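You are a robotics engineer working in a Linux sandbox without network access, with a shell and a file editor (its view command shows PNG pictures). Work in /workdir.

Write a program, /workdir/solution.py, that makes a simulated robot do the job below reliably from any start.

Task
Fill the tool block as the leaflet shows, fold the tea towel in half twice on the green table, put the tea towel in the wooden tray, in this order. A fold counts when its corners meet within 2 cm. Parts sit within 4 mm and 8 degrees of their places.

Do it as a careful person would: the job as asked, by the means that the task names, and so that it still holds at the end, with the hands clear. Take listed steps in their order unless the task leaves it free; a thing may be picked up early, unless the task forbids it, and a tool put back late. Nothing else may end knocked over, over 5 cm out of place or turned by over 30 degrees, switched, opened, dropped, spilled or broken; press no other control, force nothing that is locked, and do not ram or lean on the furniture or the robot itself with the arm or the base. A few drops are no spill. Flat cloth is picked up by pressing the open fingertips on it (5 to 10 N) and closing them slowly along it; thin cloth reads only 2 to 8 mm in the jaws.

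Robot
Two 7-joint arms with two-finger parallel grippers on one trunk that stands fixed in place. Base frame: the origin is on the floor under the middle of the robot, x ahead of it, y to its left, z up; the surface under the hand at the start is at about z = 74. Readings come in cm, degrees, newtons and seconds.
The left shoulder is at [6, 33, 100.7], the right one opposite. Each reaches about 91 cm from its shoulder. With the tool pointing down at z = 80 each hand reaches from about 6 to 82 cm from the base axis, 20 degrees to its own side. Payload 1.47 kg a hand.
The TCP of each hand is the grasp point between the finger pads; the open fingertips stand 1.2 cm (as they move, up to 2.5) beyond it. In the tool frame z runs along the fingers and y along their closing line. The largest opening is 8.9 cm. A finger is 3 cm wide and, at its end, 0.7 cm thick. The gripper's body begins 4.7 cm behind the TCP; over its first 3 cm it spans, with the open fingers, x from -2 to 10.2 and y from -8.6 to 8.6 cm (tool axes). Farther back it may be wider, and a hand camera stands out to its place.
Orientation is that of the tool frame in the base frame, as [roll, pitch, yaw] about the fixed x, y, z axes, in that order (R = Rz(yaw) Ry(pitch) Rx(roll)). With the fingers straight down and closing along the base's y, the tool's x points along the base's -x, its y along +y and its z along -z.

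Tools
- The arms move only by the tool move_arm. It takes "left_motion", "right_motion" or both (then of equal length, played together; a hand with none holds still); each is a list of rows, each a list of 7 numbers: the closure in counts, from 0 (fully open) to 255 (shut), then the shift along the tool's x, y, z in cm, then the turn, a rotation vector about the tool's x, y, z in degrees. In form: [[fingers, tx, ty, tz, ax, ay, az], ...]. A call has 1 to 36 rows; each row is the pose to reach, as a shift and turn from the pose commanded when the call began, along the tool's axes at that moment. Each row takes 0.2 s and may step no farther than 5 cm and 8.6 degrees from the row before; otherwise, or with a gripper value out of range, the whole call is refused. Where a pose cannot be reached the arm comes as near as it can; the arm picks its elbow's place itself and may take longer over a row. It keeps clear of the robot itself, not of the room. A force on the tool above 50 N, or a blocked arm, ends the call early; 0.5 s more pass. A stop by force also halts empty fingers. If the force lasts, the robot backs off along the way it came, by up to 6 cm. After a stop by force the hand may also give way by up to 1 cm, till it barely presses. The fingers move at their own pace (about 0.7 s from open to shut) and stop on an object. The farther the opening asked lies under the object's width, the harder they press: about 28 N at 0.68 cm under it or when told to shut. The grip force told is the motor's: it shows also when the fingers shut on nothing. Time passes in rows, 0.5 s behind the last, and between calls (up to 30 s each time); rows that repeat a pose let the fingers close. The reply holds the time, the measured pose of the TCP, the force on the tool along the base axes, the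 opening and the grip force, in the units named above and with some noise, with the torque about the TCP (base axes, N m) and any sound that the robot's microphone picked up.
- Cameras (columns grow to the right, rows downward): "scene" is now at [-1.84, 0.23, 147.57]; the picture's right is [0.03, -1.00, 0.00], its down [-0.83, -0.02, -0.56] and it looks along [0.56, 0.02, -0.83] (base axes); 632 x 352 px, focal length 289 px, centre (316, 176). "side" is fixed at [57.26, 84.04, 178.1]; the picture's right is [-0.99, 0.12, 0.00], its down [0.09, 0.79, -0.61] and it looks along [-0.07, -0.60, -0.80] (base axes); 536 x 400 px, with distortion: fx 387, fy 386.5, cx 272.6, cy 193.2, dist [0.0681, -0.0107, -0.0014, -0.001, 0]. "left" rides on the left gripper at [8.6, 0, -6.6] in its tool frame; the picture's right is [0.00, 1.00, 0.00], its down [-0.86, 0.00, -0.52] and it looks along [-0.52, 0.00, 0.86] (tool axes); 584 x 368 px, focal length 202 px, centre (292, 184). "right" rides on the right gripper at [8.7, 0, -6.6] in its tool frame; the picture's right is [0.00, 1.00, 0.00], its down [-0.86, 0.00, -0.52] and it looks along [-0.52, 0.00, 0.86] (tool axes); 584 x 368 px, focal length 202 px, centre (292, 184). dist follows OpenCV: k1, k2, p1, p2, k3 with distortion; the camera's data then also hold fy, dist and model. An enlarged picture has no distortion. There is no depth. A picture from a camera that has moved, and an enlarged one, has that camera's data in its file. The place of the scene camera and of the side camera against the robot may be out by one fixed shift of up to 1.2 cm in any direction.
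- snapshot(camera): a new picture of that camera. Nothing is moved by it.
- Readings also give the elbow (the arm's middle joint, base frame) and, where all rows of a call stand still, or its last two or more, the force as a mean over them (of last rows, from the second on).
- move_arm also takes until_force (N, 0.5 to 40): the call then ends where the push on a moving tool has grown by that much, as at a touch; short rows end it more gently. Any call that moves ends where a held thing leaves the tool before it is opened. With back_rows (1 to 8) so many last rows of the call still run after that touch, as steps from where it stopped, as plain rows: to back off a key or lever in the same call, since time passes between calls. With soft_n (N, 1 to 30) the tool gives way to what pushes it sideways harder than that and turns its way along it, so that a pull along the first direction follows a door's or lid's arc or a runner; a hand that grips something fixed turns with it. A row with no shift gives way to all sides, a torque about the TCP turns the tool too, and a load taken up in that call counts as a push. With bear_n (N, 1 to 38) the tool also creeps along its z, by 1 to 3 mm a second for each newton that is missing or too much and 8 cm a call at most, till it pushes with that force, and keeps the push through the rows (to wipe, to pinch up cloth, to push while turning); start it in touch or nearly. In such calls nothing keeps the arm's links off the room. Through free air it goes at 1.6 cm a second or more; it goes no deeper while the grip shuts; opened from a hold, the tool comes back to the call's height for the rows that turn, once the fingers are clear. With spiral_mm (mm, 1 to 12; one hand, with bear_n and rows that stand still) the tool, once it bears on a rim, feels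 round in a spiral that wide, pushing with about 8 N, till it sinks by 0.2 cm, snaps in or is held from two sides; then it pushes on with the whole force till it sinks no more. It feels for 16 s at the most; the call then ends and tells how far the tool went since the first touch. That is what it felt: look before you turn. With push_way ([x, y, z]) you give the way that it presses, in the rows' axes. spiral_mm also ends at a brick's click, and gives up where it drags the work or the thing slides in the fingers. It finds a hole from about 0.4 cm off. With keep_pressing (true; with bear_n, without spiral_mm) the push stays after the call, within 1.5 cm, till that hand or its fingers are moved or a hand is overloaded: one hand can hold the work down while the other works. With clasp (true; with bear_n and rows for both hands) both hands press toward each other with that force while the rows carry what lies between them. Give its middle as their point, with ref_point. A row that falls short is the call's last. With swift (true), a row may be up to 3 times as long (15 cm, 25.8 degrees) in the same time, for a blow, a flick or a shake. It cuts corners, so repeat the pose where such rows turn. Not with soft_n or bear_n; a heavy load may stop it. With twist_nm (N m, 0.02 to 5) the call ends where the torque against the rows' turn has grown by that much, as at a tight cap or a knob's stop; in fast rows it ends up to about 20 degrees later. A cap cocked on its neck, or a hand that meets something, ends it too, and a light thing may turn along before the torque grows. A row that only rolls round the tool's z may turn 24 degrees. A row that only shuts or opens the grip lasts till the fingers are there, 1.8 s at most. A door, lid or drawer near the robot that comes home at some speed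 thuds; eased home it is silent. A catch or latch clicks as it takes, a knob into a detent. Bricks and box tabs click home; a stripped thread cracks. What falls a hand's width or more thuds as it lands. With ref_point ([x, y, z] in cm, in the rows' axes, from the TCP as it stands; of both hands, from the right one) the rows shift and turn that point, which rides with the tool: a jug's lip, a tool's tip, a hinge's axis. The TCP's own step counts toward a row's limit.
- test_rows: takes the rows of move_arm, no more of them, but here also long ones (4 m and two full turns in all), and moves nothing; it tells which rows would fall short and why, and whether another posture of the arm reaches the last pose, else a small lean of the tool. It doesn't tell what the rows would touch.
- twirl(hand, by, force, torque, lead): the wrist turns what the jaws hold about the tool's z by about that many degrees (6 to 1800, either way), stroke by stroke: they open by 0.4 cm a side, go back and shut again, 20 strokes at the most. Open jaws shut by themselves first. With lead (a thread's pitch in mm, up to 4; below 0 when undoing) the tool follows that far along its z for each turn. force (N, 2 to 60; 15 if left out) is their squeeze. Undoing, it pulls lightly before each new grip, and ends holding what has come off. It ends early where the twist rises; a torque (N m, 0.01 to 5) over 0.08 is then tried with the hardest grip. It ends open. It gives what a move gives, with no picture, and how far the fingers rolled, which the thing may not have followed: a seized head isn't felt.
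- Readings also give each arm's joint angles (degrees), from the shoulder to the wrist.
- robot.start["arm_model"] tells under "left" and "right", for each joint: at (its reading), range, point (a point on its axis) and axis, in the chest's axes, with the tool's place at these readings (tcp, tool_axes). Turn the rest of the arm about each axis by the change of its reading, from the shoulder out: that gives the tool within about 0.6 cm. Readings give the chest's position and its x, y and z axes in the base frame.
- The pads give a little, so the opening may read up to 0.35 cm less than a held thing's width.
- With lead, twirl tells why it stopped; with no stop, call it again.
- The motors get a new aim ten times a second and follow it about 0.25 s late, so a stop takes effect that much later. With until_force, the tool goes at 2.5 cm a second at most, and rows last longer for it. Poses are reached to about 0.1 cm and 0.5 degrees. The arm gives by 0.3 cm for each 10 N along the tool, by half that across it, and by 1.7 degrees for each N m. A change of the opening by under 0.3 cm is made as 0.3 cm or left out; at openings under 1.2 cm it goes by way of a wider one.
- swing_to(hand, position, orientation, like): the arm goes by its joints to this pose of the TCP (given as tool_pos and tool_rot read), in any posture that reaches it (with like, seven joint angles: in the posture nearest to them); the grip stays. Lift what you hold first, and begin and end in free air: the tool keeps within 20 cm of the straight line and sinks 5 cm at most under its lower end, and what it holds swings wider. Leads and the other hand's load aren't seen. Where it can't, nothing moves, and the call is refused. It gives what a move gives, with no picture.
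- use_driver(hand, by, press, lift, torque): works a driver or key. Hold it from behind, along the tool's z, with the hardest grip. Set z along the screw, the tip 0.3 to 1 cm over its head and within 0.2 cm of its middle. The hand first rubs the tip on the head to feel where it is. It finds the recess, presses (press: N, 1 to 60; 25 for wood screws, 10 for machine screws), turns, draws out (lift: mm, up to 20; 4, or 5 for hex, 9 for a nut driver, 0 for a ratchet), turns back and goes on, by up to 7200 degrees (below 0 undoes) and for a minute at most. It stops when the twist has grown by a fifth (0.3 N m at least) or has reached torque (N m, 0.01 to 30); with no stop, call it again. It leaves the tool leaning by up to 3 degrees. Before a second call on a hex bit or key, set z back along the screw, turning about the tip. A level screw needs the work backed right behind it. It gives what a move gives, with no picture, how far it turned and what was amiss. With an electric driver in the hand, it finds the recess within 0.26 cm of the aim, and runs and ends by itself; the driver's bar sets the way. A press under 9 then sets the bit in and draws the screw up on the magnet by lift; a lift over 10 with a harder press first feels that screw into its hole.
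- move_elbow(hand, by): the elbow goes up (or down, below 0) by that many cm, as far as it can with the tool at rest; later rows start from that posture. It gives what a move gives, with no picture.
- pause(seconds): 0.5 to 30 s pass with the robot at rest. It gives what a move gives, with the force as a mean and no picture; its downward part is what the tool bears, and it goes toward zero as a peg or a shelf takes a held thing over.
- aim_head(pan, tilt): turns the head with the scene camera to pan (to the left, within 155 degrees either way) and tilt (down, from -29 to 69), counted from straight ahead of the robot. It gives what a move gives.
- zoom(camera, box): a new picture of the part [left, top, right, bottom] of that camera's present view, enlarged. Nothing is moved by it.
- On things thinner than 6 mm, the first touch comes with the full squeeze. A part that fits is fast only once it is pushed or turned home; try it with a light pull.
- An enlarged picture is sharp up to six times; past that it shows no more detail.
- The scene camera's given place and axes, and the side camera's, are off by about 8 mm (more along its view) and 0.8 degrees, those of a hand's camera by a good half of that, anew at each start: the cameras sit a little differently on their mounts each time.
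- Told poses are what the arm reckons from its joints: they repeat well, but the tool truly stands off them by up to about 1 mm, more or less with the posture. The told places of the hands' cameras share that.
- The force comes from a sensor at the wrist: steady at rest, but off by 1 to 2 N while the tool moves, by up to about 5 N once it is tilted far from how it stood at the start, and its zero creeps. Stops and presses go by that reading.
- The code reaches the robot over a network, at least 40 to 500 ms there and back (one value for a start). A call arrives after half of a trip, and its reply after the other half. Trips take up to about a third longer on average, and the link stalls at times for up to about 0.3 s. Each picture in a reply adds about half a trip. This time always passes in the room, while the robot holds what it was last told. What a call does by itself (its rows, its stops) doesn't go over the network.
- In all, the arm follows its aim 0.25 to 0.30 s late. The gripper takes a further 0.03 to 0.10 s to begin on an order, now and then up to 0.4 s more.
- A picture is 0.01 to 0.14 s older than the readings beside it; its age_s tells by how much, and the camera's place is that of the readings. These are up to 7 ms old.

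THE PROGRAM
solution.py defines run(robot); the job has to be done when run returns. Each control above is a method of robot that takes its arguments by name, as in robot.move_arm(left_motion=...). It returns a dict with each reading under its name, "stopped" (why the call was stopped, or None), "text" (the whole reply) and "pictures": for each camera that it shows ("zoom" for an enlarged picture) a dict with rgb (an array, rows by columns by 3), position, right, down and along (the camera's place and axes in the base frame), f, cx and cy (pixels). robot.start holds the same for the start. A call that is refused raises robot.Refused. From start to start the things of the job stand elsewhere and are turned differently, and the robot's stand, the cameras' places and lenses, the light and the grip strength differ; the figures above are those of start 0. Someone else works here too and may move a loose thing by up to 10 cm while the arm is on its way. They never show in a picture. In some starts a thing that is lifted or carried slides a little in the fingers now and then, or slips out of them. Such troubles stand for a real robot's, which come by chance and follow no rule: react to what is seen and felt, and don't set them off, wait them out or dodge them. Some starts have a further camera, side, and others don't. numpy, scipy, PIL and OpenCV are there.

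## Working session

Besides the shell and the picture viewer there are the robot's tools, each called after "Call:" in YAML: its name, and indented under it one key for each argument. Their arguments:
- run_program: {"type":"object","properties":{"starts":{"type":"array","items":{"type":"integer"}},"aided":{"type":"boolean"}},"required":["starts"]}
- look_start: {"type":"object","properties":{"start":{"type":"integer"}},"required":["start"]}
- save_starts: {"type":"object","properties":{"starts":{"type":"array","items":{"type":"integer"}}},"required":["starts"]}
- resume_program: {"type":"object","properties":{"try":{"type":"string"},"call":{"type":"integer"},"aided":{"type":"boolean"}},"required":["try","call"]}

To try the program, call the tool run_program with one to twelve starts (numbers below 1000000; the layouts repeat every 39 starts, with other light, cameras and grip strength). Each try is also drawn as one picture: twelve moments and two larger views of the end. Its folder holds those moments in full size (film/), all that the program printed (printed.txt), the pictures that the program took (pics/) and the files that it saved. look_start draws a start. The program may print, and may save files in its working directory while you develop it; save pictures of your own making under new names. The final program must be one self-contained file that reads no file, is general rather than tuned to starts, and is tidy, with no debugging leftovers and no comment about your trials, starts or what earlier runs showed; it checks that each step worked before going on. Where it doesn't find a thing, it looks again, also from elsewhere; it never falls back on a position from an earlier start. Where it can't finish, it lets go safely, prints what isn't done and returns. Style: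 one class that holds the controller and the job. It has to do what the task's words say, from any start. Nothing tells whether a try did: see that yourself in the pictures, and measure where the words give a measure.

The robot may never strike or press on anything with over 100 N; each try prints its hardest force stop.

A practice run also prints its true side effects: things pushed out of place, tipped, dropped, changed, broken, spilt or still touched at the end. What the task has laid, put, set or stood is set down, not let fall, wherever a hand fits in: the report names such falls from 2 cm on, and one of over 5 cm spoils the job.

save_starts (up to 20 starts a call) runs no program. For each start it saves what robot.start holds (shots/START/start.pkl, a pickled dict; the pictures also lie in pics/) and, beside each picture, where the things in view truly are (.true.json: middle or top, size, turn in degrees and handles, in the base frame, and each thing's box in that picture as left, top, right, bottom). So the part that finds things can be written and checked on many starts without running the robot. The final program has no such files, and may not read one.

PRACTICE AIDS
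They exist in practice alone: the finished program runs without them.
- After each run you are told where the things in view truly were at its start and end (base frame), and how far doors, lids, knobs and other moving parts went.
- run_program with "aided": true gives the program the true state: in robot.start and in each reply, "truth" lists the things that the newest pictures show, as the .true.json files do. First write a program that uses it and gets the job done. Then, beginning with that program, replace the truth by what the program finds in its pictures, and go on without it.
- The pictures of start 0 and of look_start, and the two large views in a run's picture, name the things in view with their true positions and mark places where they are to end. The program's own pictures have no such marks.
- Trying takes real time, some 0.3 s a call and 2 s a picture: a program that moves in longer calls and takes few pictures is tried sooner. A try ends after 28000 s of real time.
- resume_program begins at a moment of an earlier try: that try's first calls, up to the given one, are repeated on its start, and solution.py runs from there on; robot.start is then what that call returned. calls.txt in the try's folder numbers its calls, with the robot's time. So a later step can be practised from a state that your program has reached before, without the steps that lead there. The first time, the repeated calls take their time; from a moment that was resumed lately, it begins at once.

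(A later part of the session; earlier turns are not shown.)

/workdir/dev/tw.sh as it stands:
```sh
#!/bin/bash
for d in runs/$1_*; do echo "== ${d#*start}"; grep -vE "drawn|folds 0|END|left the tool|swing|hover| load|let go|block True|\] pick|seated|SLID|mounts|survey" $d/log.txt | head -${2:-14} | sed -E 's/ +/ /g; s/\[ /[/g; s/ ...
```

Call:
run_program:
  starts: [15601,15649,15650,15604,15621,15658,15669,15675]
  aided: true

```text
start 15601: the program ran to its end; ended at 140 s after 60 calls; force stops 0; side effects: none; picture: runs/049_start15601/film.png
truly, at the start (base frame, cm): tool block middle [61.5, 37.5, 76.0], turned -90.0 degrees; little spade middle [40.7, 29.3, 74.7], turned 171.0 degrees; little rake middle [31.8, 28.1, 74.7], turned 173.0 degrees; little tamper middle [45.3, 33.1, 74.7], turned -180.0 degrees; little brush middle [36.1, 31.4, 74.7], turned -180.0 degrees; little dibber middle [50.0, 26.7, 74.7], turned 167.0 degrees; gravel vial middle [78.3, -8.0, 77.0], turned -59.0 degrees; sand vial middle [63.2, -1.7, 77.0], turned -170.0 degrees; charcoal vial middle [73.3, -16.1, 77.0], turned 92.0 degrees; chalk vial middle [69.7, 6.3, 77.0], turned 8.0 degrees; bark vial middle [69.9, -1.0, 77.0], turned 100.0 degrees; tea towel middle [43.7, -1.8, 74.1], its own corners [[27.3, -21.0, 74.1], [55.3, -23.5, 74.1], [59.4, 16.6, 74.1], [31.4, 19.1, 74.1]], 100% lying open; green table top [66.5, 0.0, 74.0], turned 90.0 degrees; wooden tray top [46.1, -38.9, 74.5], turned 99.0 degrees; wooden tray middle [46.1, -38.9, 75.4], turned -81.0 degrees; tool block leaflet middle [78.3, 31.2, 87.3], turned -90.0 degrees
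truly, at the end (base frame, cm): tool block middle [61.5, 37.5, 76.0], turned -90.0 degrees; little spade middle [40.7, 29.3, 74.7], turned 171.0 degrees; little rake middle [31.8, 28.1, 74.7], turned 173.0 degrees; little tamper middle [45.3, 33.1, 74.7], turned -180.0 degrees; little brush middle [36.1, 31.4, 74.7], turned -180.0 degrees; little dibber middle [50.0, 26.7, 74.7], turned 167.0 degrees; gravel vial middle [78.3, -8.0, 77.0], turned -59.0 degrees; sand vial middle [63.2, -1.7, 77.0], turned -170.0 degrees; charcoal vial middle [73.3, -16.1, 77.0], turned 92.0 degrees; chalk vial middle [69.7, 6.3, 77.0], turned 8.0 degrees; bark vial middle [69.9, -1.0, 77.0], turned 100.0 degrees; tea towel middle [45.4, -38.6, 75.1], its own corners [[35.5, -32.1, 74.6], [35.9, -32.9, 74.8], [35.0, -32.9, 74.9], [35.4, -34.0, 75.5]], 26% lying open; green table top [66.5, 0.0, 74.0], turned 90.0 degrees; wooden tray top [46.1, -38.9, 74.5], turned 99.0 degrees; wooden tray middle [46.1, -38.9, 75.4], turned -81.0 degrees; folded yellow t-shirt middle [51.5, 76.8, 77.1], turned -89.0 degrees

start 15649: the program ran to its end; ended at 148 s after 64 calls; force stops 0; side effects: none; picture: runs/049_start15649/film.png
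truly, at the start (base frame, cm): tool block middle [58.4, 25.4, 76.0], turned -86.0 degrees; little spade middle [40.5, 24.9, 74.7], turned -175.0 degrees; little rake middle [30.4, 25.9, 74.7], turned -173.0 degrees; little tamper middle [45.3, 23.1, 74.7], turned -180.0 degrees; little brush middle [35.7, 23.7, 74.7], turned -178.0 degrees; little dibber middle [49.5, 17.4, 74.7], turned -171.0 degrees; gravel vial middle [61.7, -5.4, 77.0], turned -170.0 degrees; sand vial middle [76.2, -5.6, 77.0], turned -76.0 degrees; charcoal vial middle [79.6, -18.9, 77.0], turned -17.0 degrees; chalk vial middle [73.9, -18.1, 77.0], turned -21.0 degrees; bark vial middle [65.0, 5.0, 77.0], turned -136.0 degrees; tea towel middle [42.8, -14.1, 74.1], its own corners [[27.4, -34.1, 74.1], [55.6, -35.1, 74.1], [57.5, 5.1, 74.1], [29.4, 6.1, 74.1]], 100% lying open; green table top [66.5, -10.0, 74.0], turned 90.0 degrees; wooden tray top [57.1, -48.0, 74.5], turned 105.0 degrees; tool block leaflet middle [84.9, 22.4, 87.3], turned -85.0 degrees
truly, at the end (base frame, cm): tool block middle [58.4, 25.4, 76.0], turned -86.0 degrees; little spade middle [40.5, 24.9, 74.7], turned -175.0 degrees; little rake middle [30.4, 25.9, 74.7], turned -173.0 degrees; little tamper middle [45.3, 23.1, 74.7], turned -180.0 degrees; little brush middle [35.7, 23.7, 74.7], turned -178.0 degrees; little dibber middle [49.5, 17.4, 74.7], turned -171.0 degrees; gravel vial middle [61.7, -5.4, 77.0], turned -170.0 degrees; sand vial middle [76.2, -5.6, 77.0], turned -76.0 degrees; charcoal vial middle [79.6, -18.9, 77.0], turned -17.0 degrees; chalk vial middle [73.9, -18.1, 77.0], turned -21.0 degrees; bark vial middle [65.0, 5.0, 77.0], turned -136.0 degrees; tea towel middle [56.0, -47.7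, 75.1], its own corners [[44.5, -44.0, 74.6], [45.1, -44.6, 74.8], [44.3, -45.2, 74.8], [45.6, -44.8, 75.6]], 27% lying open; green table top [66.5, -10.0, 74.0], turned 90.0 degrees; wooden tray top [57.1, -48.0, 74.5], turned 105.0 degrees; wooden tray middle [57.1, -48.0, 75.4], turned -75.0 degrees; folded yellow t-shirt middle [51.5, 66.8, 77.1], turned -89.0 degrees

start 15650: the program ran to its end; ended at 239 s after 109 calls; force stops 0; side effects: none; picture: runs/049_start15650/film.png
truly, at the start (base frame, cm): tool block middle [61.7, 39.0, 76.0], turned 101.0 degrees; little spade middle [40.5, 30.6, 74.7], turned -180.0 degrees; little rake middle [30.1, 37.2, 74.7], turned -176.0 degrees; little tamper middle [44.3, 29.8, 74.7], turned -177.0 degrees; little brush middle [35.9, 29.7, 74.7], turned -179.0 degrees; little dibber middle [51.8, 31.9, 74.7], turned -177.0 degrees; gravel vial middle [64.1, 1.5, 77.0], turned -94.0 degrees; sand vial middle [65.2, -19.1, 77.0], turned -141.0 degrees; charcoal vial middle [79.8, -10.1, 77.0], turned -64.0 degrees; chalk vial middle [69.9, -1.9, 77.0], turned -22.0 degrees; bark vial middle [67.7, 16.5, 77.0], turned -131.0 degrees; tea towel middle [44.1, -1.5, 74.1], its own corners [[29.5, -22.1, 74.1], [57.6, -22.0, 74.1], [58.1, 18.2, 74.1], [29.9, 18.2, 74.1]], 100% lying open; green table top [66.5, 0.0, 74.0], turned 90.0 degrees; wooden tray top [45.1, -39.1, 74.5], turned 111.0 degrees; wooden tray middle [45.1, -39.1, 75.4], turned -69.0 degrees; tool block leaflet middle [81.5, 31.7, 87.3], turned -90.0 degrees
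truly, at the end (base frame, cm): tool block middle [61.7, 39.0, 76.0], turned 101.0 degrees; little spade middle [40.5, 30.6, 74.7], turned -180.0 degrees; little rake middle [30.1, 37.2, 74.7], turned -176.0 degrees; little tamper middle [44.3, 29.8, 74.7], turned -177.0 degrees; little brush middle [35.9, 29.7, 74.7], turned -179.0 degrees; little dibber middle [51.8, 31.9, 74.7], turned -177.0 degrees; gravel vial middle [64.1, 1.5, 77.0], turned -94.0 degrees; sand vial middle [65.2, -19.1, 77.0], turned -141.0 degrees; charcoal vial middle [79.8, -10.1, 77.0], turned -64.0 degrees; chalk vial middle [69.9, -1.9, 77.0], turned -22.0 degrees; bark vial middle [67.7, 16.5, 77.0], turned -131.0 degrees; tea towel middle [38.8, -30.1, 76.1], its own corners [[26.9, -17.2, 74.2], [28.7, -17.8, 74.1], [30.4, -34.0, 74.6], [32.8, -36.0, 75.0]], 29% lying open; green table top [66.5, 0.0, 74.0], turned 90.0 degrees; wooden tray top [41.7, -30.9, 74.5], turned 113.0 degrees; wooden tray middle [41.7, -30.9, 75.4], turned -67.0 degrees; folded yellow t-shirt middle [51.5, 76.8, 77.1], turned -89.0 degrees

start 15604: the program ran to its end; ended at 167 s after 62 calls; force stops 0; side effects: none; picture: runs/049_start15604/film.png
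truly, at the start (base frame, cm): tool block middle [54.5, 37.8, 76.0], turned 87.0 degrees; little spade middle [34.8, 27.3, 74.7], turned -178.0 degrees; little rake middle [26.6, 23.7, 74.7], turned 172.0 degrees; little tamper middle [40.1, 21.5, 74.7], turned -173.0 degrees; little brush middle [31.1, 26.4, 74.7], turned -180.0 degrees; little dibber middle [45.2, 22.4, 74.7], turned -173.0 degrees; gravel vial middle [67.9, 1.4, 77.0], turned -177.0 degrees; sand vial middle [57.4, -9.7, 77.0], turned -55.0 degrees; charcoal vial middle [62.7, -11.6, 77.0], turned -173.0 degrees; chalk vial middle [59.9, 7.2, 77.0], turned 33.0 degrees; bark vial middle [61.5, -2.4, 77.0], turned -97.0 degrees; tea towel middle [37.3, -9.1, 74.1], its own corners [[23.1, -30.0, 74.1], [51.3, -29.3, 74.1], [50.8, 10.9, 74.1], [22.7, 10.3, 74.1]], 100% lying open; green table top [61.5, -5.0, 74.0], turned 90.0 degrees; wooden tray top [39.9, -47.5, 74.5], turned 107.0 degrees; wooden tray middle [39.9, -47.5, 75.4], turned -73.0 degrees; tool block leaflet middle [76.2, 30.0, 87.3], turned -85.0 degrees
truly, at the end (base frame, cm): tool block middle [54.5, 37.8, 76.0], turned 87.0 degrees; little spade middle [34.8, 27.3, 74.7], turned -178.0 degrees; little rake middle [26.6, 23.7, 74.7], turned 172.0 degrees; little tamper middle [40.1, 21.5, 74.7], turned -173.0 degrees; little brush middle [31.1, 26.4, 74.7], turned -180.0 degrees; little dibber middle [45.2, 22.4, 74.7], turned -173.0 degrees; gravel vial middle [67.9, 1.4, 77.0], turned -177.0 degrees; sand vial middle [57.4, -9.7, 77.0], turned -55.0 degrees; charcoal vial middle [62.7, -11.6, 77.0], turned -173.0 degrees; chalk vial middle [59.9, 7.2, 77.0], turned 33.0 degrees; bark vial middle [61.5, -2.4, 77.0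], turned -97.0 degrees; tea towel middle [39.4, -47.5, 75.1], its own corners [[28.1, -44.4, 74.6], [28.7, -44.3, 74.8], [27.5, -44.6, 74.9], [28.5, -44.9, 75.5]], 27% lying open; green table top [61.5, -5.0, 74.0], turned 90.0 degrees; wooden tray top [39.9, -47.5, 74.5], turned 107.0 degrees; wooden tray middle [39.9, -47.5, 75.4], turned -73.0 degrees; folded yellow t-shirt middle [46.5, 71.8, 77.1], turned -89.0 degrees

start 15621: the program ran to its end; ended at 151 s after 60 calls; force stops 0; side effects: none; picture: runs/049_start15621/film.png
truly, at the start (base frame, cm): tool block middle [58.6, 27.5, 76.0], turned -85.0 degrees; little spade middle [40.1, 30.1, 74.7], turned -177.0 degrees; little rake middle [30.9, 32.2, 74.7], turned -178.0 degrees; little tamper middle [45.3, 31.7, 74.7], turned 179.0 degrees; little brush middle [36.1, 26.4, 74.7], turned -180.0 degrees; little dibber middle [49.4, 26.8, 74.7], turned -177.0 degrees; gravel vial middle [72.2, 6.2, 77.0], turned -147.0 degrees; sand vial middle [66.0, 3.1, 77.0], turned -88.0 degrees; charcoal vial middle [72.3, -1.3, 77.0], turned 81.0 degrees; chalk vial middle [62.8, -9.8, 77.0], turned 0.0 degrees; bark vial middle [65.4, -2.4, 77.0], turned -53.0 degrees; tea towel middle [44.7, -8.4, 74.1], its own corners [[29.9, -28.8, 74.1], [58.0, -29.1, 74.1], [58.9, 11.2, 74.1], [30.7, 11.4, 74.1]], 100% lying open; green table top [66.5, -5.0, 74.0], turned 90.0 degrees; wooden tray top [56.5, -43.7, 74.5], turned 86.0 degrees; wooden tray middle [56.5, -43.7, 75.4], turned -94.0 degrees
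truly, at the end (base frame, cm): tool block middle [58.6, 27.5, 76.0], turned -85.0 degrees; little spade middle [40.1, 30.1, 74.7], turned -177.0 degrees; little rake middle [30.9, 32.2, 74.7], turned -178.0 degrees; little tamper middle [45.3, 31.7, 74.7], turned 179.0 degrees; little brush middle [36.1, 26.4, 74.7], turned -180.0 degrees; little dibber middle [49.4, 26.8, 74.7], turned -177.0 degrees; gravel vial middle [72.2, 6.2, 77.0], turned -147.0 degrees; sand vial middle [66.0, 3.1, 77.0], turned -88.0 degrees; charcoal vial middle [72.3, -1.3, 77.0], turned 81.0 degrees; chalk vial middle [62.8, -9.8, 77.0], turned 0.0 degrees; bark vial middle [65.4, -2.4, 77.0], turned -53.0 degrees; tea towel middle [56.9, -43.9, 75.3], its own corners [[47.4, -37.0, 74.6], [47.8, -37.3, 74.8], [47.2, -37.0, 74.9], [48.9, -36.6, 75.5]], 25% lying open; green table top [66.5, -5.0, 74.0], turned 90.0 degrees; wooden tray top [56.5, -43.7, 74.5], turned 86.0 degrees; wooden tray middle [56.5, -43.7, 75.4], turned -94.0 degrees; folded yellow t-shirt middle [51.5, 71.8, 77.1], turned -89.0 degrees

start 15658: the program ran to its end; ended at 150 s after 66 calls; force stops 0; side effects: none; picture: runs/049_start15658/film.png
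truly, at the start (base frame, cm): tool block middle [56.0, 37.7, 76.0], turned 77.0 degrees; little spade middle [35.4, 29.0, 74.7], turned 179.0 degrees; little rake middle [26.1, 29.4, 74.7], turned 173.0 degrees; little tamper middle [39.7, 33.1, 74.7], turned 177.0 degrees; little brush middle [31.4, 27.9, 74.7], turned 177.0 degrees; little dibber middle [44.8, 30.7, 74.7], turned 171.0 degrees; gravel vial middle [59.6, 6.3, 77.0], turned -90.0 degrees; sand vial middle [55.7, -17.0, 77.0], turned 14.0 degrees; charcoal vial middle [57.1, -10.1, 77.0], turned 66.0 degrees; chalk vial middle [69.0, -0.8, 77.0], turned -44.0 degrees; bark vial middle [59.9, -0.4, 77.0], turned -65.0 degrees; tea towel middle [37.8, -9.8, 74.1], its own corners [[23.0, -30.3, 74.1], [51.2, -30.4, 74.1], [51.9, 9.8, 74.1], [23.8, 10.0, 74.1]], 100% lying open; green table top [61.5, -5.0, 74.0], turned 90.0 degrees; wooden tray top [45.0, -46.7, 74.5], turned 107.0 degrees; wooden tray middle [45.0, -46.7, 75.4], turned -73.0 degrees
truly, at the end (base frame, cm): tool block middle [56.0, 37.7, 76.0], turned 77.0 degrees; little spade middle [35.4, 29.0, 74.7], turned 179.0 degrees; little rake middle [26.1, 29.4, 74.7], turned 173.0 degrees; little tamper middle [39.7, 33.1, 74.7], turned 177.0 degrees; little brush middle [31.4, 27.9, 74.7], turned 177.0 degrees; little dibber middle [44.8, 30.7, 74.7], turned 171.0 degrees; gravel vial middle [59.6, 6.3, 77.0], turned -90.0 degrees; sand vial middle [55.7, -17.0, 77.0], turned 14.0 degrees; charcoal vial middle [57.1, -10.1, 77.0], turned 66.0 degrees; chalk vial middle [69.0, -0.8, 77.0], turned -44.0 degrees; bark vial middle [59.9, -0.4, 77.0], turned -65.0 degrees; tea towel middle [45.2, -46.4, 75.5], its own corners [[35.5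, -41.3, 74.6], [36.2, -43.5, 74.7], [31.7, -45.3, 74.6], [35.6, -42.9, 75.2]], 27% lying open; green table top [61.5, -5.0, 74.0], turned 90.0 degrees; wooden tray top [45.0, -46.7, 74.5], turned 107.0 degrees; wooden tray middle [45.0, -46.7, 75.4], turned -73.0 degrees; folded yellow t-shirt middle [46.5, 71.8, 77.1], turned -89.0 degrees

start 15669: the program ran to its end; ended at 176 s after 70 calls; force stops 0; side effects: none; picture: runs/049_start15669/film.png
truly, at the start (base frame, cm): tool block middle [60.5, 49.2, 76.0], turned -72.0 degrees; little spade middle [40.6, 40.0, 74.7], turned 172.0 degrees; little rake middle [30.4, 34.1, 74.7], turned 178.0 degrees; little tamper middle [45.3, 38.1, 74.7], turned -180.0 degrees; little brush middle [35.7, 37.1, 74.7], turned 177.0 degrees; little dibber middle [48.9, 38.5, 74.7], turned -179.0 degrees; gravel vial middle [66.7, 13.1, 77.0], turned -131.0 degrees; sand vial middle [74.7, 3.8, 77.0], turned 33.0 degrees; charcoal vial middle [63.4, -4.6, 77.0], turned 8.0 degrees; chalk vial middle [69.0, 3.4, 77.0], turned -73.0 degrees; bark vial middle [61.3, 13.5, 77.0], turned -98.0 degrees; tea towel middle [42.2, 2.1, 74.1], its own corners [[27.2, -18.3, 74.1], [55.4, -18.6, 74.1], [56.5, 21.6, 74.1], [28.4, 22.0, 74.1]], 100% lying open; green table top [66.5, 5.0, 74.0], turned 90.0 degrees; wooden tray top [46.6, -33.8, 74.5], turned 88.0 degrees; wooden tray middle [46.6, -33.8, 75.4], turned -92.0 degrees
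truly, at the end (base frame, cm): tool block middle [60.5, 49.2, 76.0], turned -72.0 degrees; little spade middle [40.6, 40.0, 74.7], turned 172.0 degrees; little rake middle [30.4, 34.1, 74.7], turned 178.0 degrees; little tamper middle [45.3, 38.1, 74.7], turned -180.0 degrees; little brush middle [35.7, 37.1, 74.7], turned 177.0 degrees; little dibber middle [48.9, 38.5, 74.7], turned -179.0 degrees; gravel vial middle [66.7, 13.1, 77.0], turned -131.0 degrees; sand vial middle [74.7, 3.8, 77.0], turned 33.0 degrees; charcoal vial middle [63.4, -4.6, 77.0], turned 8.0 degrees; chalk vial middle [69.0, 3.4, 77.0], turned -73.0 degrees; bark vial middle [61.3, 13.5, 77.0], turned -98.0 degrees; tea towel middle [46.4, -34.8, 75.0], its own corners [[37.4, -27.3, 74.6], [38.0, -27.5, 74.8], [37.1, -27.4, 74.9], [38.4, -27.2, 75.6]], 26% lying open; green table top [66.5, 5.0, 74.0], turned 90.0 degrees; wooden tray top [46.6, -33.8, 74.5], turned 88.0 degrees; wooden tray middle [46.6, -33.8, 75.4], turned -92.0 degrees

start 15675: the program ran to its end; ended at 142 s after 60 calls; force stops 0; side effects: none; picture: runs/049_start15675/film.png
truly, at the start (base frame, cm): tool block middle [59.3, 41.0, 76.0], turned -93.0 degrees; little spade middle [40.5, 35.2, 74.7], turned 179.0 degrees; little rake middle [30.0, 37.5, 74.7], turned 175.0 degrees; little tamper middle [44.8, 39.0, 74.7], turned -180.0 degrees; little brush middle [35.8, 35.1, 74.7], turned 177.0 degrees; little dibber middle [50.0, 42.7, 74.7], turned -175.0 degrees; gravel vial middle [73.9, -8.9, 77.0], turned 11.0 degrees; sand vial middle [62.5, 14.4, 77.0], turned -50.0 degrees; charcoal vial middle [70.4, 5.9, 77.0], turned 170.0 degrees; chalk vial middle [70.3,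 -1.1, 77.0], turned 3.0 degrees; bark vial middle [69.8, 18.6, 77.0], turned 55.0 degrees; tea towel middle [44.9, 4.0, 74.1], its own corners [[29.9, -16.4, 74.1], [58.1, -16.7, 74.1], [59.2, 23.5, 74.1], [31.1, 23.9, 74.1]], 100% lying open; green table top [66.5, 5.0, 74.0], turned 90.0 degrees; wooden tray top [49.5, -38.4, 74.5], turned 74.0 degrees
truly, at the end (base frame, cm): tool block middle [59.3, 41.0, 76.0], turned -93.0 degrees; little spade middle [40.5, 35.2, 74.7], turned 179.0 degrees; little rake middle [30.0, 37.5, 74.7], turned 175.0 degrees; little tamper middle [44.8, 39.0, 74.7], turned -180.0 degrees; little brush middle [35.8, 35.1, 74.7], turned 177.0 degrees; little dibber middle [50.0, 42.7, 74.7], turned -175.0 degrees; gravel vial middle [73.9, -8.9, 77.0], turned 11.0 degrees; sand vial middle [62.5, 14.4, 77.0], turned -50.0 degrees; charcoal vial middle [70.4, 5.9, 77.0], turned 170.0 degrees; chalk vial middle [70.3, -1.1, 77.0], turned 3.0 degrees; bark vial middle [69.8, 18.6, 77.0], turned 55.0 degrees; tea towel middle [49.5, -38.3, 75.0], its own corners [[43.6, -28.2, 74.6], [44.0, -28.6, 74.8], [42.9, -28.0, 74.9], [43.6, -29.1, 75.5]], 27% lying open; green table top [66.5, 5.0, 74.0], turned 90.0 degrees; wooden tray top [49.5, -38.4, 74.5], turned 74.0 degrees; wooden tray middle [49.5, -38.4, 75.4], turned -106.0 degrees
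```

```bash
cd /workdir; dev/tw.sh 049
```

```text
== 15601
pinch [] [.24, .28] |F 1  [.3 .6 .8] [. -.2 .6]
pinch [.15] [.72] |F 2  [.2 .5 .2] [-.5 -.5 .3] [-.4 .5 1.3] MAX 1.45 off [4. -27.6]
F 2  [.5 -.1 .2] [-.6 .4 .3] [.4 .6 1.3] MAX 1.49 off [-.7 -21.9]
pinch [.03] [1.32] |F 2  [.85 .27 .2] [.71 -.62 .3] [1.86 -.4 .9] MAX 2.10 off [.6 -.4]
== 15604
pinch [] [.25, .28] |F 1  [-.1 .6 .4] [-.1 -.1 .2]
pinch [.36] [.76] |F 2  [. .5 .2] [-.2 -.7 .3] [-.2 .2 1.2] MAX 1.27 off [-4.5 -27.]
F 2  [.6 .2 .2] [-.6 .1 .3] [.2 .4 1.2] MAX 1.28 off [-1.2 -22.]
pinch [.2] [.64] |F 2  [.08 .6 .2] [.02 -.63 .3] [.6 .24 .9] MAX 1.24 off [.5 -.1]
== 15621
pinch [] [.25, .25] |F 1  [.2 .4 .2] [-.3 -.2 .6]
pinch [.2] [.73] |F 2  [.3 .4 .2] [-.1 -.1 .3] [.2 .7 1.2] MAX 1.40 off [19.9 -23.3]
F 2  [.4 -.3 .2] [-.2 .1 .3] [.7 -.1 1.2] MAX 1.39 off [-.6 -22.7]
pinch [.1] [.95] |F 2  [.27 .42 .2] [.01 -.2 .3] [-.5 1.47 .9] MAX 1.85 off [-.4 .2]
== 15649
pinch [] [.24, .24] |F 1  [.2 .6 .7] [-.2 -.2 .3]
pinch [-.08, .65] [.68] |F 2  [.1 .5 .2] [-.5 -.4 .3] [-.5 .5 1.3] MAX 1.48 off [13.1 -27.3]
F 2  [.5 .1 .2] [-.6 .3 .3] [.3 .7 1.3] MAX 1.51 off [-.6 -21.5]
pinch [.11] [1.4] |F 2  [.73 .42 .2] [1.11 -.5 .2] [1.06 .86 1.] MAX 1.69 off [1. -.6]
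== 15650
pinch [] [.24, .29] |F 1  [.2 .7 .6] [.1 -.2 .4]
pinch [.33] [.6] |F 2  [.2 .6 .2] [.6 -1.9 .] [. -1.1 .9] MAX 2.54 off [-2.4 -26.7]
F 2  [.6 .1 .2] [-1.5 -1.2 .] [-1.1 -.4 .7] MAX 2.48 off [-3.1 -20.4]
 [54] truth moved wooden tray [45.1, -39.1, 75.4] -> [44.6, -37.2, 75.4] -68.0 0
pinch [.34] [.24] |!! Trying again: the lower layers stayed on the table.
F 2  [.7 . .2] [-1.7 -1. .] [.1 -1. 1.1] MAX 2.61 off [-3.5 -19.8]
F 2  [.7 .1 .2] [-1.5 -1.4 .] [. -1. .8] MAX 2.67 off [-3.6 -19.9]
 [81] truth moved wooden tray [44.6, -37.2, 75.4] -> [43.8, -35.0, 75.4] -68.0 0
 [87] truth moved wooden tray [43.8, -34.9, 75.4] -> [41.8, -30.8, 75.4] -68.0 0
pinch [.6, .65, .7] [3.29] |F None 
== 15658
pinch [] [.24, .24] |F 1  [.2 .6 .7] [.1 -.2 .2]
pinch [.44] [.68] |F 2  [.2 .6 .2] [-.2 -4.2 .] [-.4 -.9 1.2] MAX 4.82 off [1.3 -26.8]
!! Trying again: the towel lies askew.
F 2  [.2 .6 .2] [-.2 -4.2 .] [-.4 -.9 1.2] MAX 4.82 off [1.3 -26.8]
!! Trying again: the towel lies askew.
F 2  [.2 .6 .2] [-.2 -4.2 .] [-.4 -.9 1.2] MAX 4.82 off [1.3 -26.8]
F 2  [.6 .1 .2] [-3.8 -1.7 .] [-1.1 . 1.] MAX 4.76 off [-1.2 -21.8]
pinch [.37] [1.48] |F 2  [2.31 .03 .1] [2.71 -4.8 .] [1.56 -.37 .6] MAX 5.52 off [-.3 -.2]
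== 15669
pinch [] [.24, .24] |F 1  [.2 .6 .7] [-.2 -.3 .4]
pinch [-.02, 1.0, .38] [.76] |F 2  [.1 .5 .2] [-.2 -.5 .4] [-.1 .4 1.4] MAX 1.46 off [10.4 -24.6]
F 2  [.5 -.1 .2] [-.5 .2 .3] [.5 .2 1.4] MAX 1.50 off [-.3 -21.7]
pinch [-.33, -.15] [1.12] |!! Trying again: the right hand has no clear way.
!! Trying again: the right hand has no clear way.
F 2  [.18 .61 .2] [.11 -.3 .3] [-.13 1. 1.] MAX 1.49 off [.2 1.]
== 15675
pinch [] [.27, .23] |F 1  [.2 .5 .7] [-.3 -.2 .6]
pinch [.38] [.74] |F 2  [.1 .4 .2] [-.3 -.8 .4] [-.1 .2 1.2] MAX 1.30 off [19.8 -26.8]
F 2  [.4 -.3 .2] [-.7 .4 .3] [.2 .1 1.2] MAX 1.31 off [-.7 -21.7]
pinch [-.4, -.09] [1.25] |F 2  [.27 .49 .2] [. -.73 .3] [.87 .25 .9] MAX 1.44 off [. -.1]
```

```bash
cd /workdir; wc -l src/*; sed -n 1,140p src/a_head.py
```

```text
    92 src/a_head.py
   322 src/b_geo.py
   405 src/c_find.py
   264 src/d_arm.py
   990 src/e_job.py
     4 src/z_tail.py
  2077 total
"""Fill the tool block, fold the tea towel twice and lay it in the wooden tray.

Lengths are in cm and angles in degrees (joint angles in radians). Places are in the base frame,
unless they are said to be in the hand's frame or in a thing's own. A hand pose is a pair
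(position, rotation matrix); the pose of a thing that stands on the table is (x, y, yaw).
"""
from collections import Counter
from functools import lru_cache, partial
from itertools import compress, cycle, islice, product
from types import SimpleNamespace as Record

import cv2
import numpy as np
from scipy import ndimage
from scipy.optimize import least_squares
from scipy.spatial.transform import Rotation

X, Y, Z = np.eye(3)
DOWN = np.diag([-1.0, 1.0, -1.0])
HANDS = ("left", "right")
OTHER = {"left": "right", "right": "left"}
FULL_OPENING = 8.9
LIFT = 2.5
LINK_RADIUS = 7.0
STRETCHED = np.radians(36)
TABLE = 74.0
TABLE_SIZE = (78.0, 118.0)

# The leaflet: each part goes into the hole with the ring of its own colour. First the tools,
# handle down and flat heads in line with the row, then the vials, cap up.
TOOLS = {"red": "spade", "blue": "rake", "yellow": "tamper", "purple": "brush", "pink": "dibber"}
VIALS = {"grey": "gravel vial", "orange": "sand vial", "black": "charcoal vial",
         "white": "chalk vial", "brown": "bark vial"}
NAMES = {**TOOLS, **VIALS}
FLAT_HEADS = ("red", "blue", "purple")
TOOL = Record(radius=0.75, outline=0.77, length=15.2, handle=8.4, hole_depth=3.2, ring=1.385, row=2.65,
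              grip=5.8, gap=0.13, slide=3.5, hover=5.0, release=1.3)
VIAL = Record(radius=1.5, length=6.0, filling=1.33, cap_radius=1.37, cap=1.2, hole_depth=1.6, ring=2.09, row=-1.75,
              grip=3.4, gap=0.45, slide=1.9, hover=5.5, release=0.55)
KIND = {**dict.fromkeys(TOOLS, TOOL), **dict.fromkeys(VIALS, VIAL)}
BLOCK_SIZE = np.array([24.0, 9.2, 4.0])
HOLES = {colour: np.array([4.7 * (i % 5 - 2), kind.row, BLOCK_SIZE[2]])
         for i, (colour, kind) in enumerate(KIND.items())}
LEAFLET_SIZE = np.array([19.3, 42.0, 26.5])
TRAY_SIZE = np.array([26.0, 20.0, 2.8])
TRAY_FLOOR = 0.5
TOWEL_SIZE = np.array([40.3, 28.1])
FOLDED_SIZES = np.array([TOWEL_SIZE, (40.3, 14.4), (20.3, 14.6)])

# Cloth is pinched by an edge. The inner fingertip pins it, so far in (bite), while the outer one
# comes along the table and turns the edge up. For each number of folds: the bite, the press (N),
# how high the inner fingertip then stands on the layers, and its share of the press (see load_share).
PINCHES = (Record(bite=4.0, press=7, step=0.0, share=None), Record(bite=4.0, press=7, step=0.21, share=0.5),
           Record(bite=5.5, press=12, step=0.27, share=0.2))
INSET = 6.0
RELEASE = 4.2

# Strokes that lay the turned-up edge flat again, best first: their reach and the hand's tilt.
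STROKES = ((7, 0), (7, 15), (7, 30), (6.3, 30), (5.5, 30), (4, 30))

# The way over the tray's rim: shares of its length, and heights above the table.
CROSSING = ((0.15, 5.5), (0.65, 5.5), (0.9, 4.2), (1, 2.5))

# Places from which a hand looks over the table: x, y, height above the table and yaw.
VIEWPOINTS = (("left", 42, 32, 28, 10), ("right", 38, -28, 32, -5), ("left", 56, 8, 26, -5),
              ("right", 56, -18, 26, 0), ("left", 36, 4, 34, -10), ("left", 56, 46, 26, 25),
              ("right", 54, -36, 26, -30), ("right", 66, -8, 24, 5), ("left", 40, 20, 24, 90),
              ("right", 42, -8, 24, -90), ("left", 44, 40, 24, 170), ("right", 44, -20, 24, -170))

# Colours, with the table's green as the white balance: hue (None for greys) and its tolerance,
# range of saturation, range of log brightness against the table nearby.
COLOURS = {
    "green": (-131, 30, (0.13, 0.6), (-1.2, 0.6)),
    "red": (-5, 15, (0.44, 3.0), (-1.8, 0.7)),
    "blue": (126, 22, (0.28, 3.0), (-1.8, 0.8)),
    "yellow": (-79, 9, (0.50, 3.0), (-1.0, 0.9)),
    "purple": (62, 19, (0.28, 3.0), (-1.8, 0.8)),
    "pink": (25, 15, (0.22, 0.9), (-0.9, 1.0)),
    "orange": (-61, 10, (0.50, 1.8), (-0.6, 0.8)),
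    "brown": (-36, 18, (0.16, 0.9), (-1.4, 0.15)),
    "grey": (None, 0, (-1, 0.11), (-0.17, 0.47)),
    "white": (None, 0, (-1, 0.11), (0.47, 2.0)),
    "black": (None, 0, (-1, 0.16), (-4.0, -0.17)),
    "wood": (-55, 14, (0.24, 0.9), (-1.3, 0.7)),
    "paper": (None, 0, (-1, 0.15), (0.0, 2.0)),
    "stripe": (-6, 26, (0.08, 1.0), (-0.6, 1.0)),
}
NEUTRAL = np.array([0.19, 0.22], np.float32)

# Views from above share one grid over everything within reach: rows along x, columns along y.
CELL = 0.25
GRID = np.stack(np.meshgrid(np.arange(15, 115, CELL), np.arange(-85, 75, CELL), indexing="ij"), axis=-1)
```

```bash
cd /workdir; sed -n 725,1150p src/e_job.py
```

```text
            except self.troubles as trouble:
                print(f"Trying again: {trouble}.")
                self.failures[colour] += 1
                self.unfound = set()
                setbacks += 1
                if setbacks > 24:
                    break
        raise RuntimeError("the tool block isn't filled")

    # ------------------------------------------------------------------------------------ the towel

    def look_at_towel(self):
        """The corners of the towel, seen from above it; the tray is noted on the way."""
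        self.park("left")
        self.set_opening("right", 0.0)
        for shift in ((0, 0, 0), (0, 0, 5), (-4, -10, 8), (6, 10, 8)):
            x, y = self.where("towel")[:2]
            spot = np.array([max(x - 4, 33), np.clip(y + shift[1], self.where("right edge") + 25, 15), TABLE + 27])
            self.travel("right", (spot + np.multiply(shift, X + Z), hand_axes(0)))
            pic = self.picture("right")
            self.note_tray(pic)

            def allowed(points):
                return self.open_table(points, 0, ("block", "leaflet")) & self.before_leaflet(pic, points)

            self.remember("towel", *find_towel(pic, allowed), moved=True)
            in_tray = within_footprint(self.where("tray"), TRAY_SIZE, self.where("towel"))
            corners = towel_corners(pic, allowed, 1.3 if in_tray else 0.3)
            if corners is not None:
                return corners
        raise RuntimeError("the towel isn't in sight")

    def check_towel(self, corners):
        if not towel_lies_at(self.picture("right"), corners, 1.5 + 0.3 * self.failures["towel"]):
            raise RuntimeError("the towel isn't where it was seen")

    def load_share(self, hand, edge, rest):
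        """How the fingertips share the press: from -1 (all on the outer one) to 1 (all on the inner)."""
        force, torque = self.wrench(hand) - rest
        torque = 100 * torque - np.cross(self.pose(hand)[1][:, 2] * fingertip(edge.opening), force)
        return np.clip(torque @ np.cross(edge.inward, Z) / (max(force[2], 3) * edge.opening / 2), -1, 1)

    def wrench(self, hand):
        return np.array([self.reading[f"{hand}_ft_force"], self.reading[f"{hand}_ft_torque"]])

    def press_on(self, poses, force):
        """Presses the fingertips on the towel at these poses; gives how far they sank beyond them."""
        self.glide({hand: [shifted(pose, 0.6 * Z)] for hand, pose in poses.items()}, 2.0)
        self.send({hand: [self.pose(hand)] * 7 for hand in poses}, bear_n=force)
        sunk = {hand: self.pose(hand)[0] - pose[0] for hand, pose in poses.items()}
        if max(abs(shift[2]) for shift in sunk.values()) > 0.7:
            raise RuntimeError("the fingertips don't rest on the towel")
        return sunk

    def pinch(self, edges, onward, corners, folds):
        """Pinches all layers of the towel at an edge for each hand, in postures that can go onward."""
        way, step = PINCHES[folds], PINCHES[folds].step
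        for hand, edge in edges.items():
            down = pinch_pose(edge, edge.opening, step)
            self.opening[hand] = edge.opening
            self.travel(hand, shifted(down, 8 * Z), [down, *onward[hand]])
        self.check_towel(corners)
        rest = self.wrench("right")
        for tries_left in (2, 1, 0):
            sunk = self.press_on({hand: pinch_pose(edge, edge.opening, step) for hand, edge in edges.items()}, way.press)
            fault = self.load_share("right", edges["right"], rest) - way.share if folds else 0
            if not tries_left or abs(fault) < 0.4:
                break
            step += 0.13 * fault
        openings = np.r_[np.arange(edges["right"].opening - 0.4, 0, -0.4), 0, 0, 0]
        self.opening.update(dict.fromkeys(edges, openings))
        if self.send({hand: [shifted(pinch_pose(edge, opening, step), sunk[hand]) for opening in openings]
                      for hand, edge in edges.items()}, bear_n=way.press):
            self.send({hand: [self.pose(hand)] * 3 for hand in edges})
        if min(map(self.width, edges)) < 0.1:
            raise RuntimeError("the fingers took no cloth")

    def draw(self, ways, step=1.5):
        """Moves the pinched towel, which has to stay in the fingers."""
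        stopped = self.glide(ways, step)
        if stopped or min(map(self.width, ways)) < 0.1:
            raise RuntimeError(f"the towel didn't come along ({stopped or 'the fingers are empty'})")

    def release_cloth(self, hands, inward=None, drop=0.0):
        """Opens the fingers slowly, strokes the turned-up edge flat along inward, and lifts the hands."""
        self.opening.update(dict.fromkeys(hands, np.linspace(1.5, RELEASE, 5)))
        self.send({hand: [self.pose(hand)] * 5 for hand in hands})
        if inward is not None:
            bodies = self.obstacles("right", ["other arm"])[1:]
            for reach, tilt in STROKES:
                ways = {hand: stroke_way(self.pose(hand), inward, reach, drop, tilt) for hand in hands}
                if all(hand_clearance(way, RELEASE, bodies) > -0.3 for way in ways.values()):
                    break
            self.glide(ways, 0.7)
        self.lift_off(hands)

    def lift_off(self, hands):
        for _ in range(3):
            ways = {hand: [shifted(self.pose(hand), max(TABLE + 12 - self.pose(hand)[0][2], 1) * Z)] for hand in hands}
            if not self.glide(ways, 3.0):
                return

    def slide_towel(self, poses, corners):
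        """The right hand presses its open fingertips on the towel and slides it through these poses on the table."""
        self.opening["right"] = opening = FULL_OPENING - 0.5
        way = [tip_pose(place(pose, 0.2 * Z), hand_axes(pose[2] - 90), opening) for pose in poses]
        self.travel("right", shifted(way[0], 8 * Z), way)
        self.check_towel(corners)
        sunk = self.press_on({"right": way[0]}, 8)["right"]
        self.glide({"right": [shifted(pose, sunk) for pose in way[1:]]}, 1.2, bear_n=8)
        self.lift_off(["right"])

    def pull_for(self, corners):
        """How far the open towel is drawn away from the robot and the table's edge before it is folded."""
        near = corners[:, 0].min()
        return max(2.0, 30 - near, self.where("near edge") + 3.5 - near)

    def lack_of_room(self, corners, folds):
        """By how much the tray is in the way of the towel's right edge, once that is drawn off the table's edge."""
        near_right, far_right, _, near_left = corners
        leftward, pull = unit(near_left - near_right), 0 if folds else self.pull_for(corners)
        rim = outline_of(tray_corners(self.where("tray")), 0) - near_right
        along, gap = rim @ np.cross(leftward, Z), rim @ -leftward
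        return np.max(0.8 - gap, where=(along > 0) & (along < norm(far_right - near_right) + pull), initial=0)

    def draw_aside(self, corners, folds):
        """Slides the towel away from the tray by its left end."""
        near_right, _, far_left, near_left = corners
        leftward = unit(near_left - near_right)
        spots = [(near_left + far_left) / 2 + way * leftward for way in (-3, self.lack_of_room(corners, folds) - 2)]
        self.slide_towel([(*spot[:2], heading(leftward) - 90) for spot in spots], corners)

    def fold_lengthwise(self, corners):
        """Both hands draw the towel a little off the table's edge and lay its far edge on the near one."""
        near_right, far_right, far_left, near_left = corners
        leftward = unit(far_left + near_left - far_right - near_right)
        inward, half = np.cross(Z, leftward), TOWEL_SIZE / 2
        middle = (far_left + far_right) / 2 + inward * half[1]
        edges, ways, pull = {}, {}, self.pull_for(corners)
        for hand in ("right", "left"):
            side = self.arms[hand].side
            line = middle + side * leftward * (half[0] - INSET)
            edge = edges[hand] = cloth_edge(side, line - inward * half[1], inward, 0)
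            start = edge.spot - inward * (pull + 0.5)
            end = line + inward * (half[1] - edge.bite - pull + 0.82 - 0.33 * side) - 0.5 * leftward
            ways[hand] = [tip_pose(start + 0.8 * Z, edge.axes), *fold_way(start, end, 10, 1.2, edge.axes)]
        self.pinch(edges, {hand: [*way, shifted(way[-1], 7 * inward)] for hand, way in ways.items()}, corners, 0)
        self.draw({hand: way[:1] for hand, way in ways.items()}, 1.0)
        self.draw({hand: way[1:] for hand, way in ways.items()})
        self.release_cloth(HANDS, inward, 0.3)
        self.remember("towel", np.r_[(middle + inward * (half[1] / 2 - pull))[:2], heading(leftward)], 1, True)

    def fold_across(self, corners):
        """The right hand lays the left end of the once folded towel on its right end."""
        near_right, far_right, far_left, near_left = corners
        inward = unit(near_right - near_left)
        away = np.cross(Z, inward)
        edge = cloth_edge(-1, near_left + INSET * away, inward, 1)
        end = near_right + (INSET + 0.2) * away - (edge.bite - 0.1) * inward
        way = fold_way(edge.spot - 0.5 * inward, end, 15, 2.0, edge.axes)
        stroked = stroke_way(way[-1], inward, 7, 0.5, 0)[-1]
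        self.pinch({"right": edge}, {"right": [*way, stroked, shifted(stroked, 8 * Z)]}, corners, 1)
        self.draw({"right": way})
        self.release_cloth(["right"], inward, 0.5)
        self.remember("towel", np.r_[(corners.mean(axis=0) + 10 * inward)[:2], heading(inward)], 1, True)

    def berth(self):
        """The pose for the folded towel beside the tray's left rim, with its closed edge toward it."""
        x, y, yaw = self.where("tray")
        pose = np.array([x, y, wrap(yaw, 180)])
        near = place(pose, [(-10.3, side, 0) for side in (14.5, 29)])[:, 0].min()
        return np.r_[place(pose, (max(self.where("near edge") - near, 0), 21.5, 0))[:2], pose[2]]

    def bring_to_tray(self, corners, pose):
        """Slides the folded towel from its pose to its berth, turning it where it has room for that."""
        berth = self.berth()
        leftward = turn(Z, berth[2]) @ Y * (1, 1, 0)
        clear = pose + leftward * max((berth - pose) @ leftward + 3.5, 0)
        self.slide_towel([pose, clear, berth + 3.5 * leftward, berth], corners)
        self.remember("towel", berth, 1, True)

    def lay_in_tray(self, corners):
        """The right hand draws the folded towel by its closed edge into the tray, once it lies ready for that."""
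        first, last = closed_edge(corners)
        along, tray = unit(last - first), self.where("tray")
        pose, berth = np.r_[corners.mean(axis=0)[:2], heading(along)], self.berth()
        ready = within_footprint(berth, np.array([5, 3]), pose) and abs(pose[2] - berth[2]) < 8
        if not ready and not within_footprint(tray, TRAY_SIZE, outline_of(corners, -1)).any():
            return self.bring_to_tray(corners, pose)
        middle = (first + last) / 2 - 0.6 * along
        edge = cloth_edge(1, middle + Z * TRAY_FLOOR * within_footprint(tray, TRAY_SIZE, middle), np.cross(Z, along), 2)
        self.pinch({"right": edge}, {"right": tray_way(edge, corners, tray)}, corners, 2)
        self.draw({"right": [tip_pose(edge.spot + back * edge.inward + up * Z, edge.axes) for back, up in ((0, 2), (1.2, 5))]})
        pic = self.picture("right")
        if not edge_is_lifted(pic, edge):
            self.draw({"right": [tip_pose(edge.spot + 2 * Z, edge.axes)]})
            raise RuntimeError("the lower layers stayed on the table")
        self.note_tray(pic)
        self.draw({"right": tray_way(edge, corners, self.where("tray"))})
        self.release_cloth(["right"])
        self.remember("towel", self.where("tray"), 1, True)

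    def put_towel_away(self):
        """Folds the towel twice and lays it in the tray, choosing each step by how the towel lies."""
        for _ in range(14):
            try:
                corners, slack = self.look_at_towel(), 0.5 * self.failures["towel"]
                folds = folds_of(corners, 2.2 + slack)
                if within_footprint(self.where("tray"), TRAY_SIZE, corners, 1.0).all():
                    return
                if folds is None:
                    raise RuntimeError("the towel lies askew")
                if folds < 2 and self.lack_of_room(corners, folds) > 0.5 + slack:
                    self.draw_aside(corners, folds)
                else:
                    (self.fold_lengthwise, self.fold_across, self.lay_in_tray)[folds](corners)
            except self.troubles as trouble:
                print(f"Trying again: {trouble}.")
                self.failures["towel"] += 1
                low = [hand for hand in HANDS if self.pose(hand)[0][2] < TABLE + 10]
                if low:
                    self.release_cloth(low)
        raise RuntimeError("the tea towel isn't folded and in the tray")

    # ------------------------------------------------------------------------------- the whole job

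    def look_round(self):
        scene = self.robot.start["pictures"]["scene"]
        self.note_edges(develop(scene, np.array(scene["position"]), np.zeros(6)), 6)
        for hand in HANDS:
            self.calibrate(hand)
        pictures = {hand: self.picture(hand, self.robot.start["pictures"][hand]) for hand in HANDS}
        for hand, pic in pictures.items():
            self.note_furniture(pic, hand)
        for pic in pictures.values():
            self.note_parts(pic)
        self.survey(4)

    def put_loads_down(self):
        """Sets down what the hands still hold, on a free spot if there is a way to one."""
        for hand in HANDS:
            try:
                if self.load[hand]:
                    self.load[hand].aside = True
                    self.deliver(hand)
            except self.troubles as trouble:
                print(f"Setting it down where it is: {trouble}.")
                if self.load[hand]:
                    self.set_down(hand, self.pose(hand)[0][2] - TABLE)

    def run(self):
        steps = [("looking over the table", self.look_round), ("filling the tool block", self.fill_block),
                 ("folding the tea towel and laying it in the tray", self.put_towel_away)]
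        try:
            while steps:
                steps[0][1]()
                steps.pop(0)
            print("The job is done.")
        except self.troubles as trouble:
            print(f"Giving up: {trouble}. Not done: {'; '.join(name for name, _ in steps)}.")
            try:
                self.put_loads_down()
                for hand in HANDS:
                    self.park(hand)
            except self.troubles as last:
                print(f"The hands stay where they are: {last}.")
```

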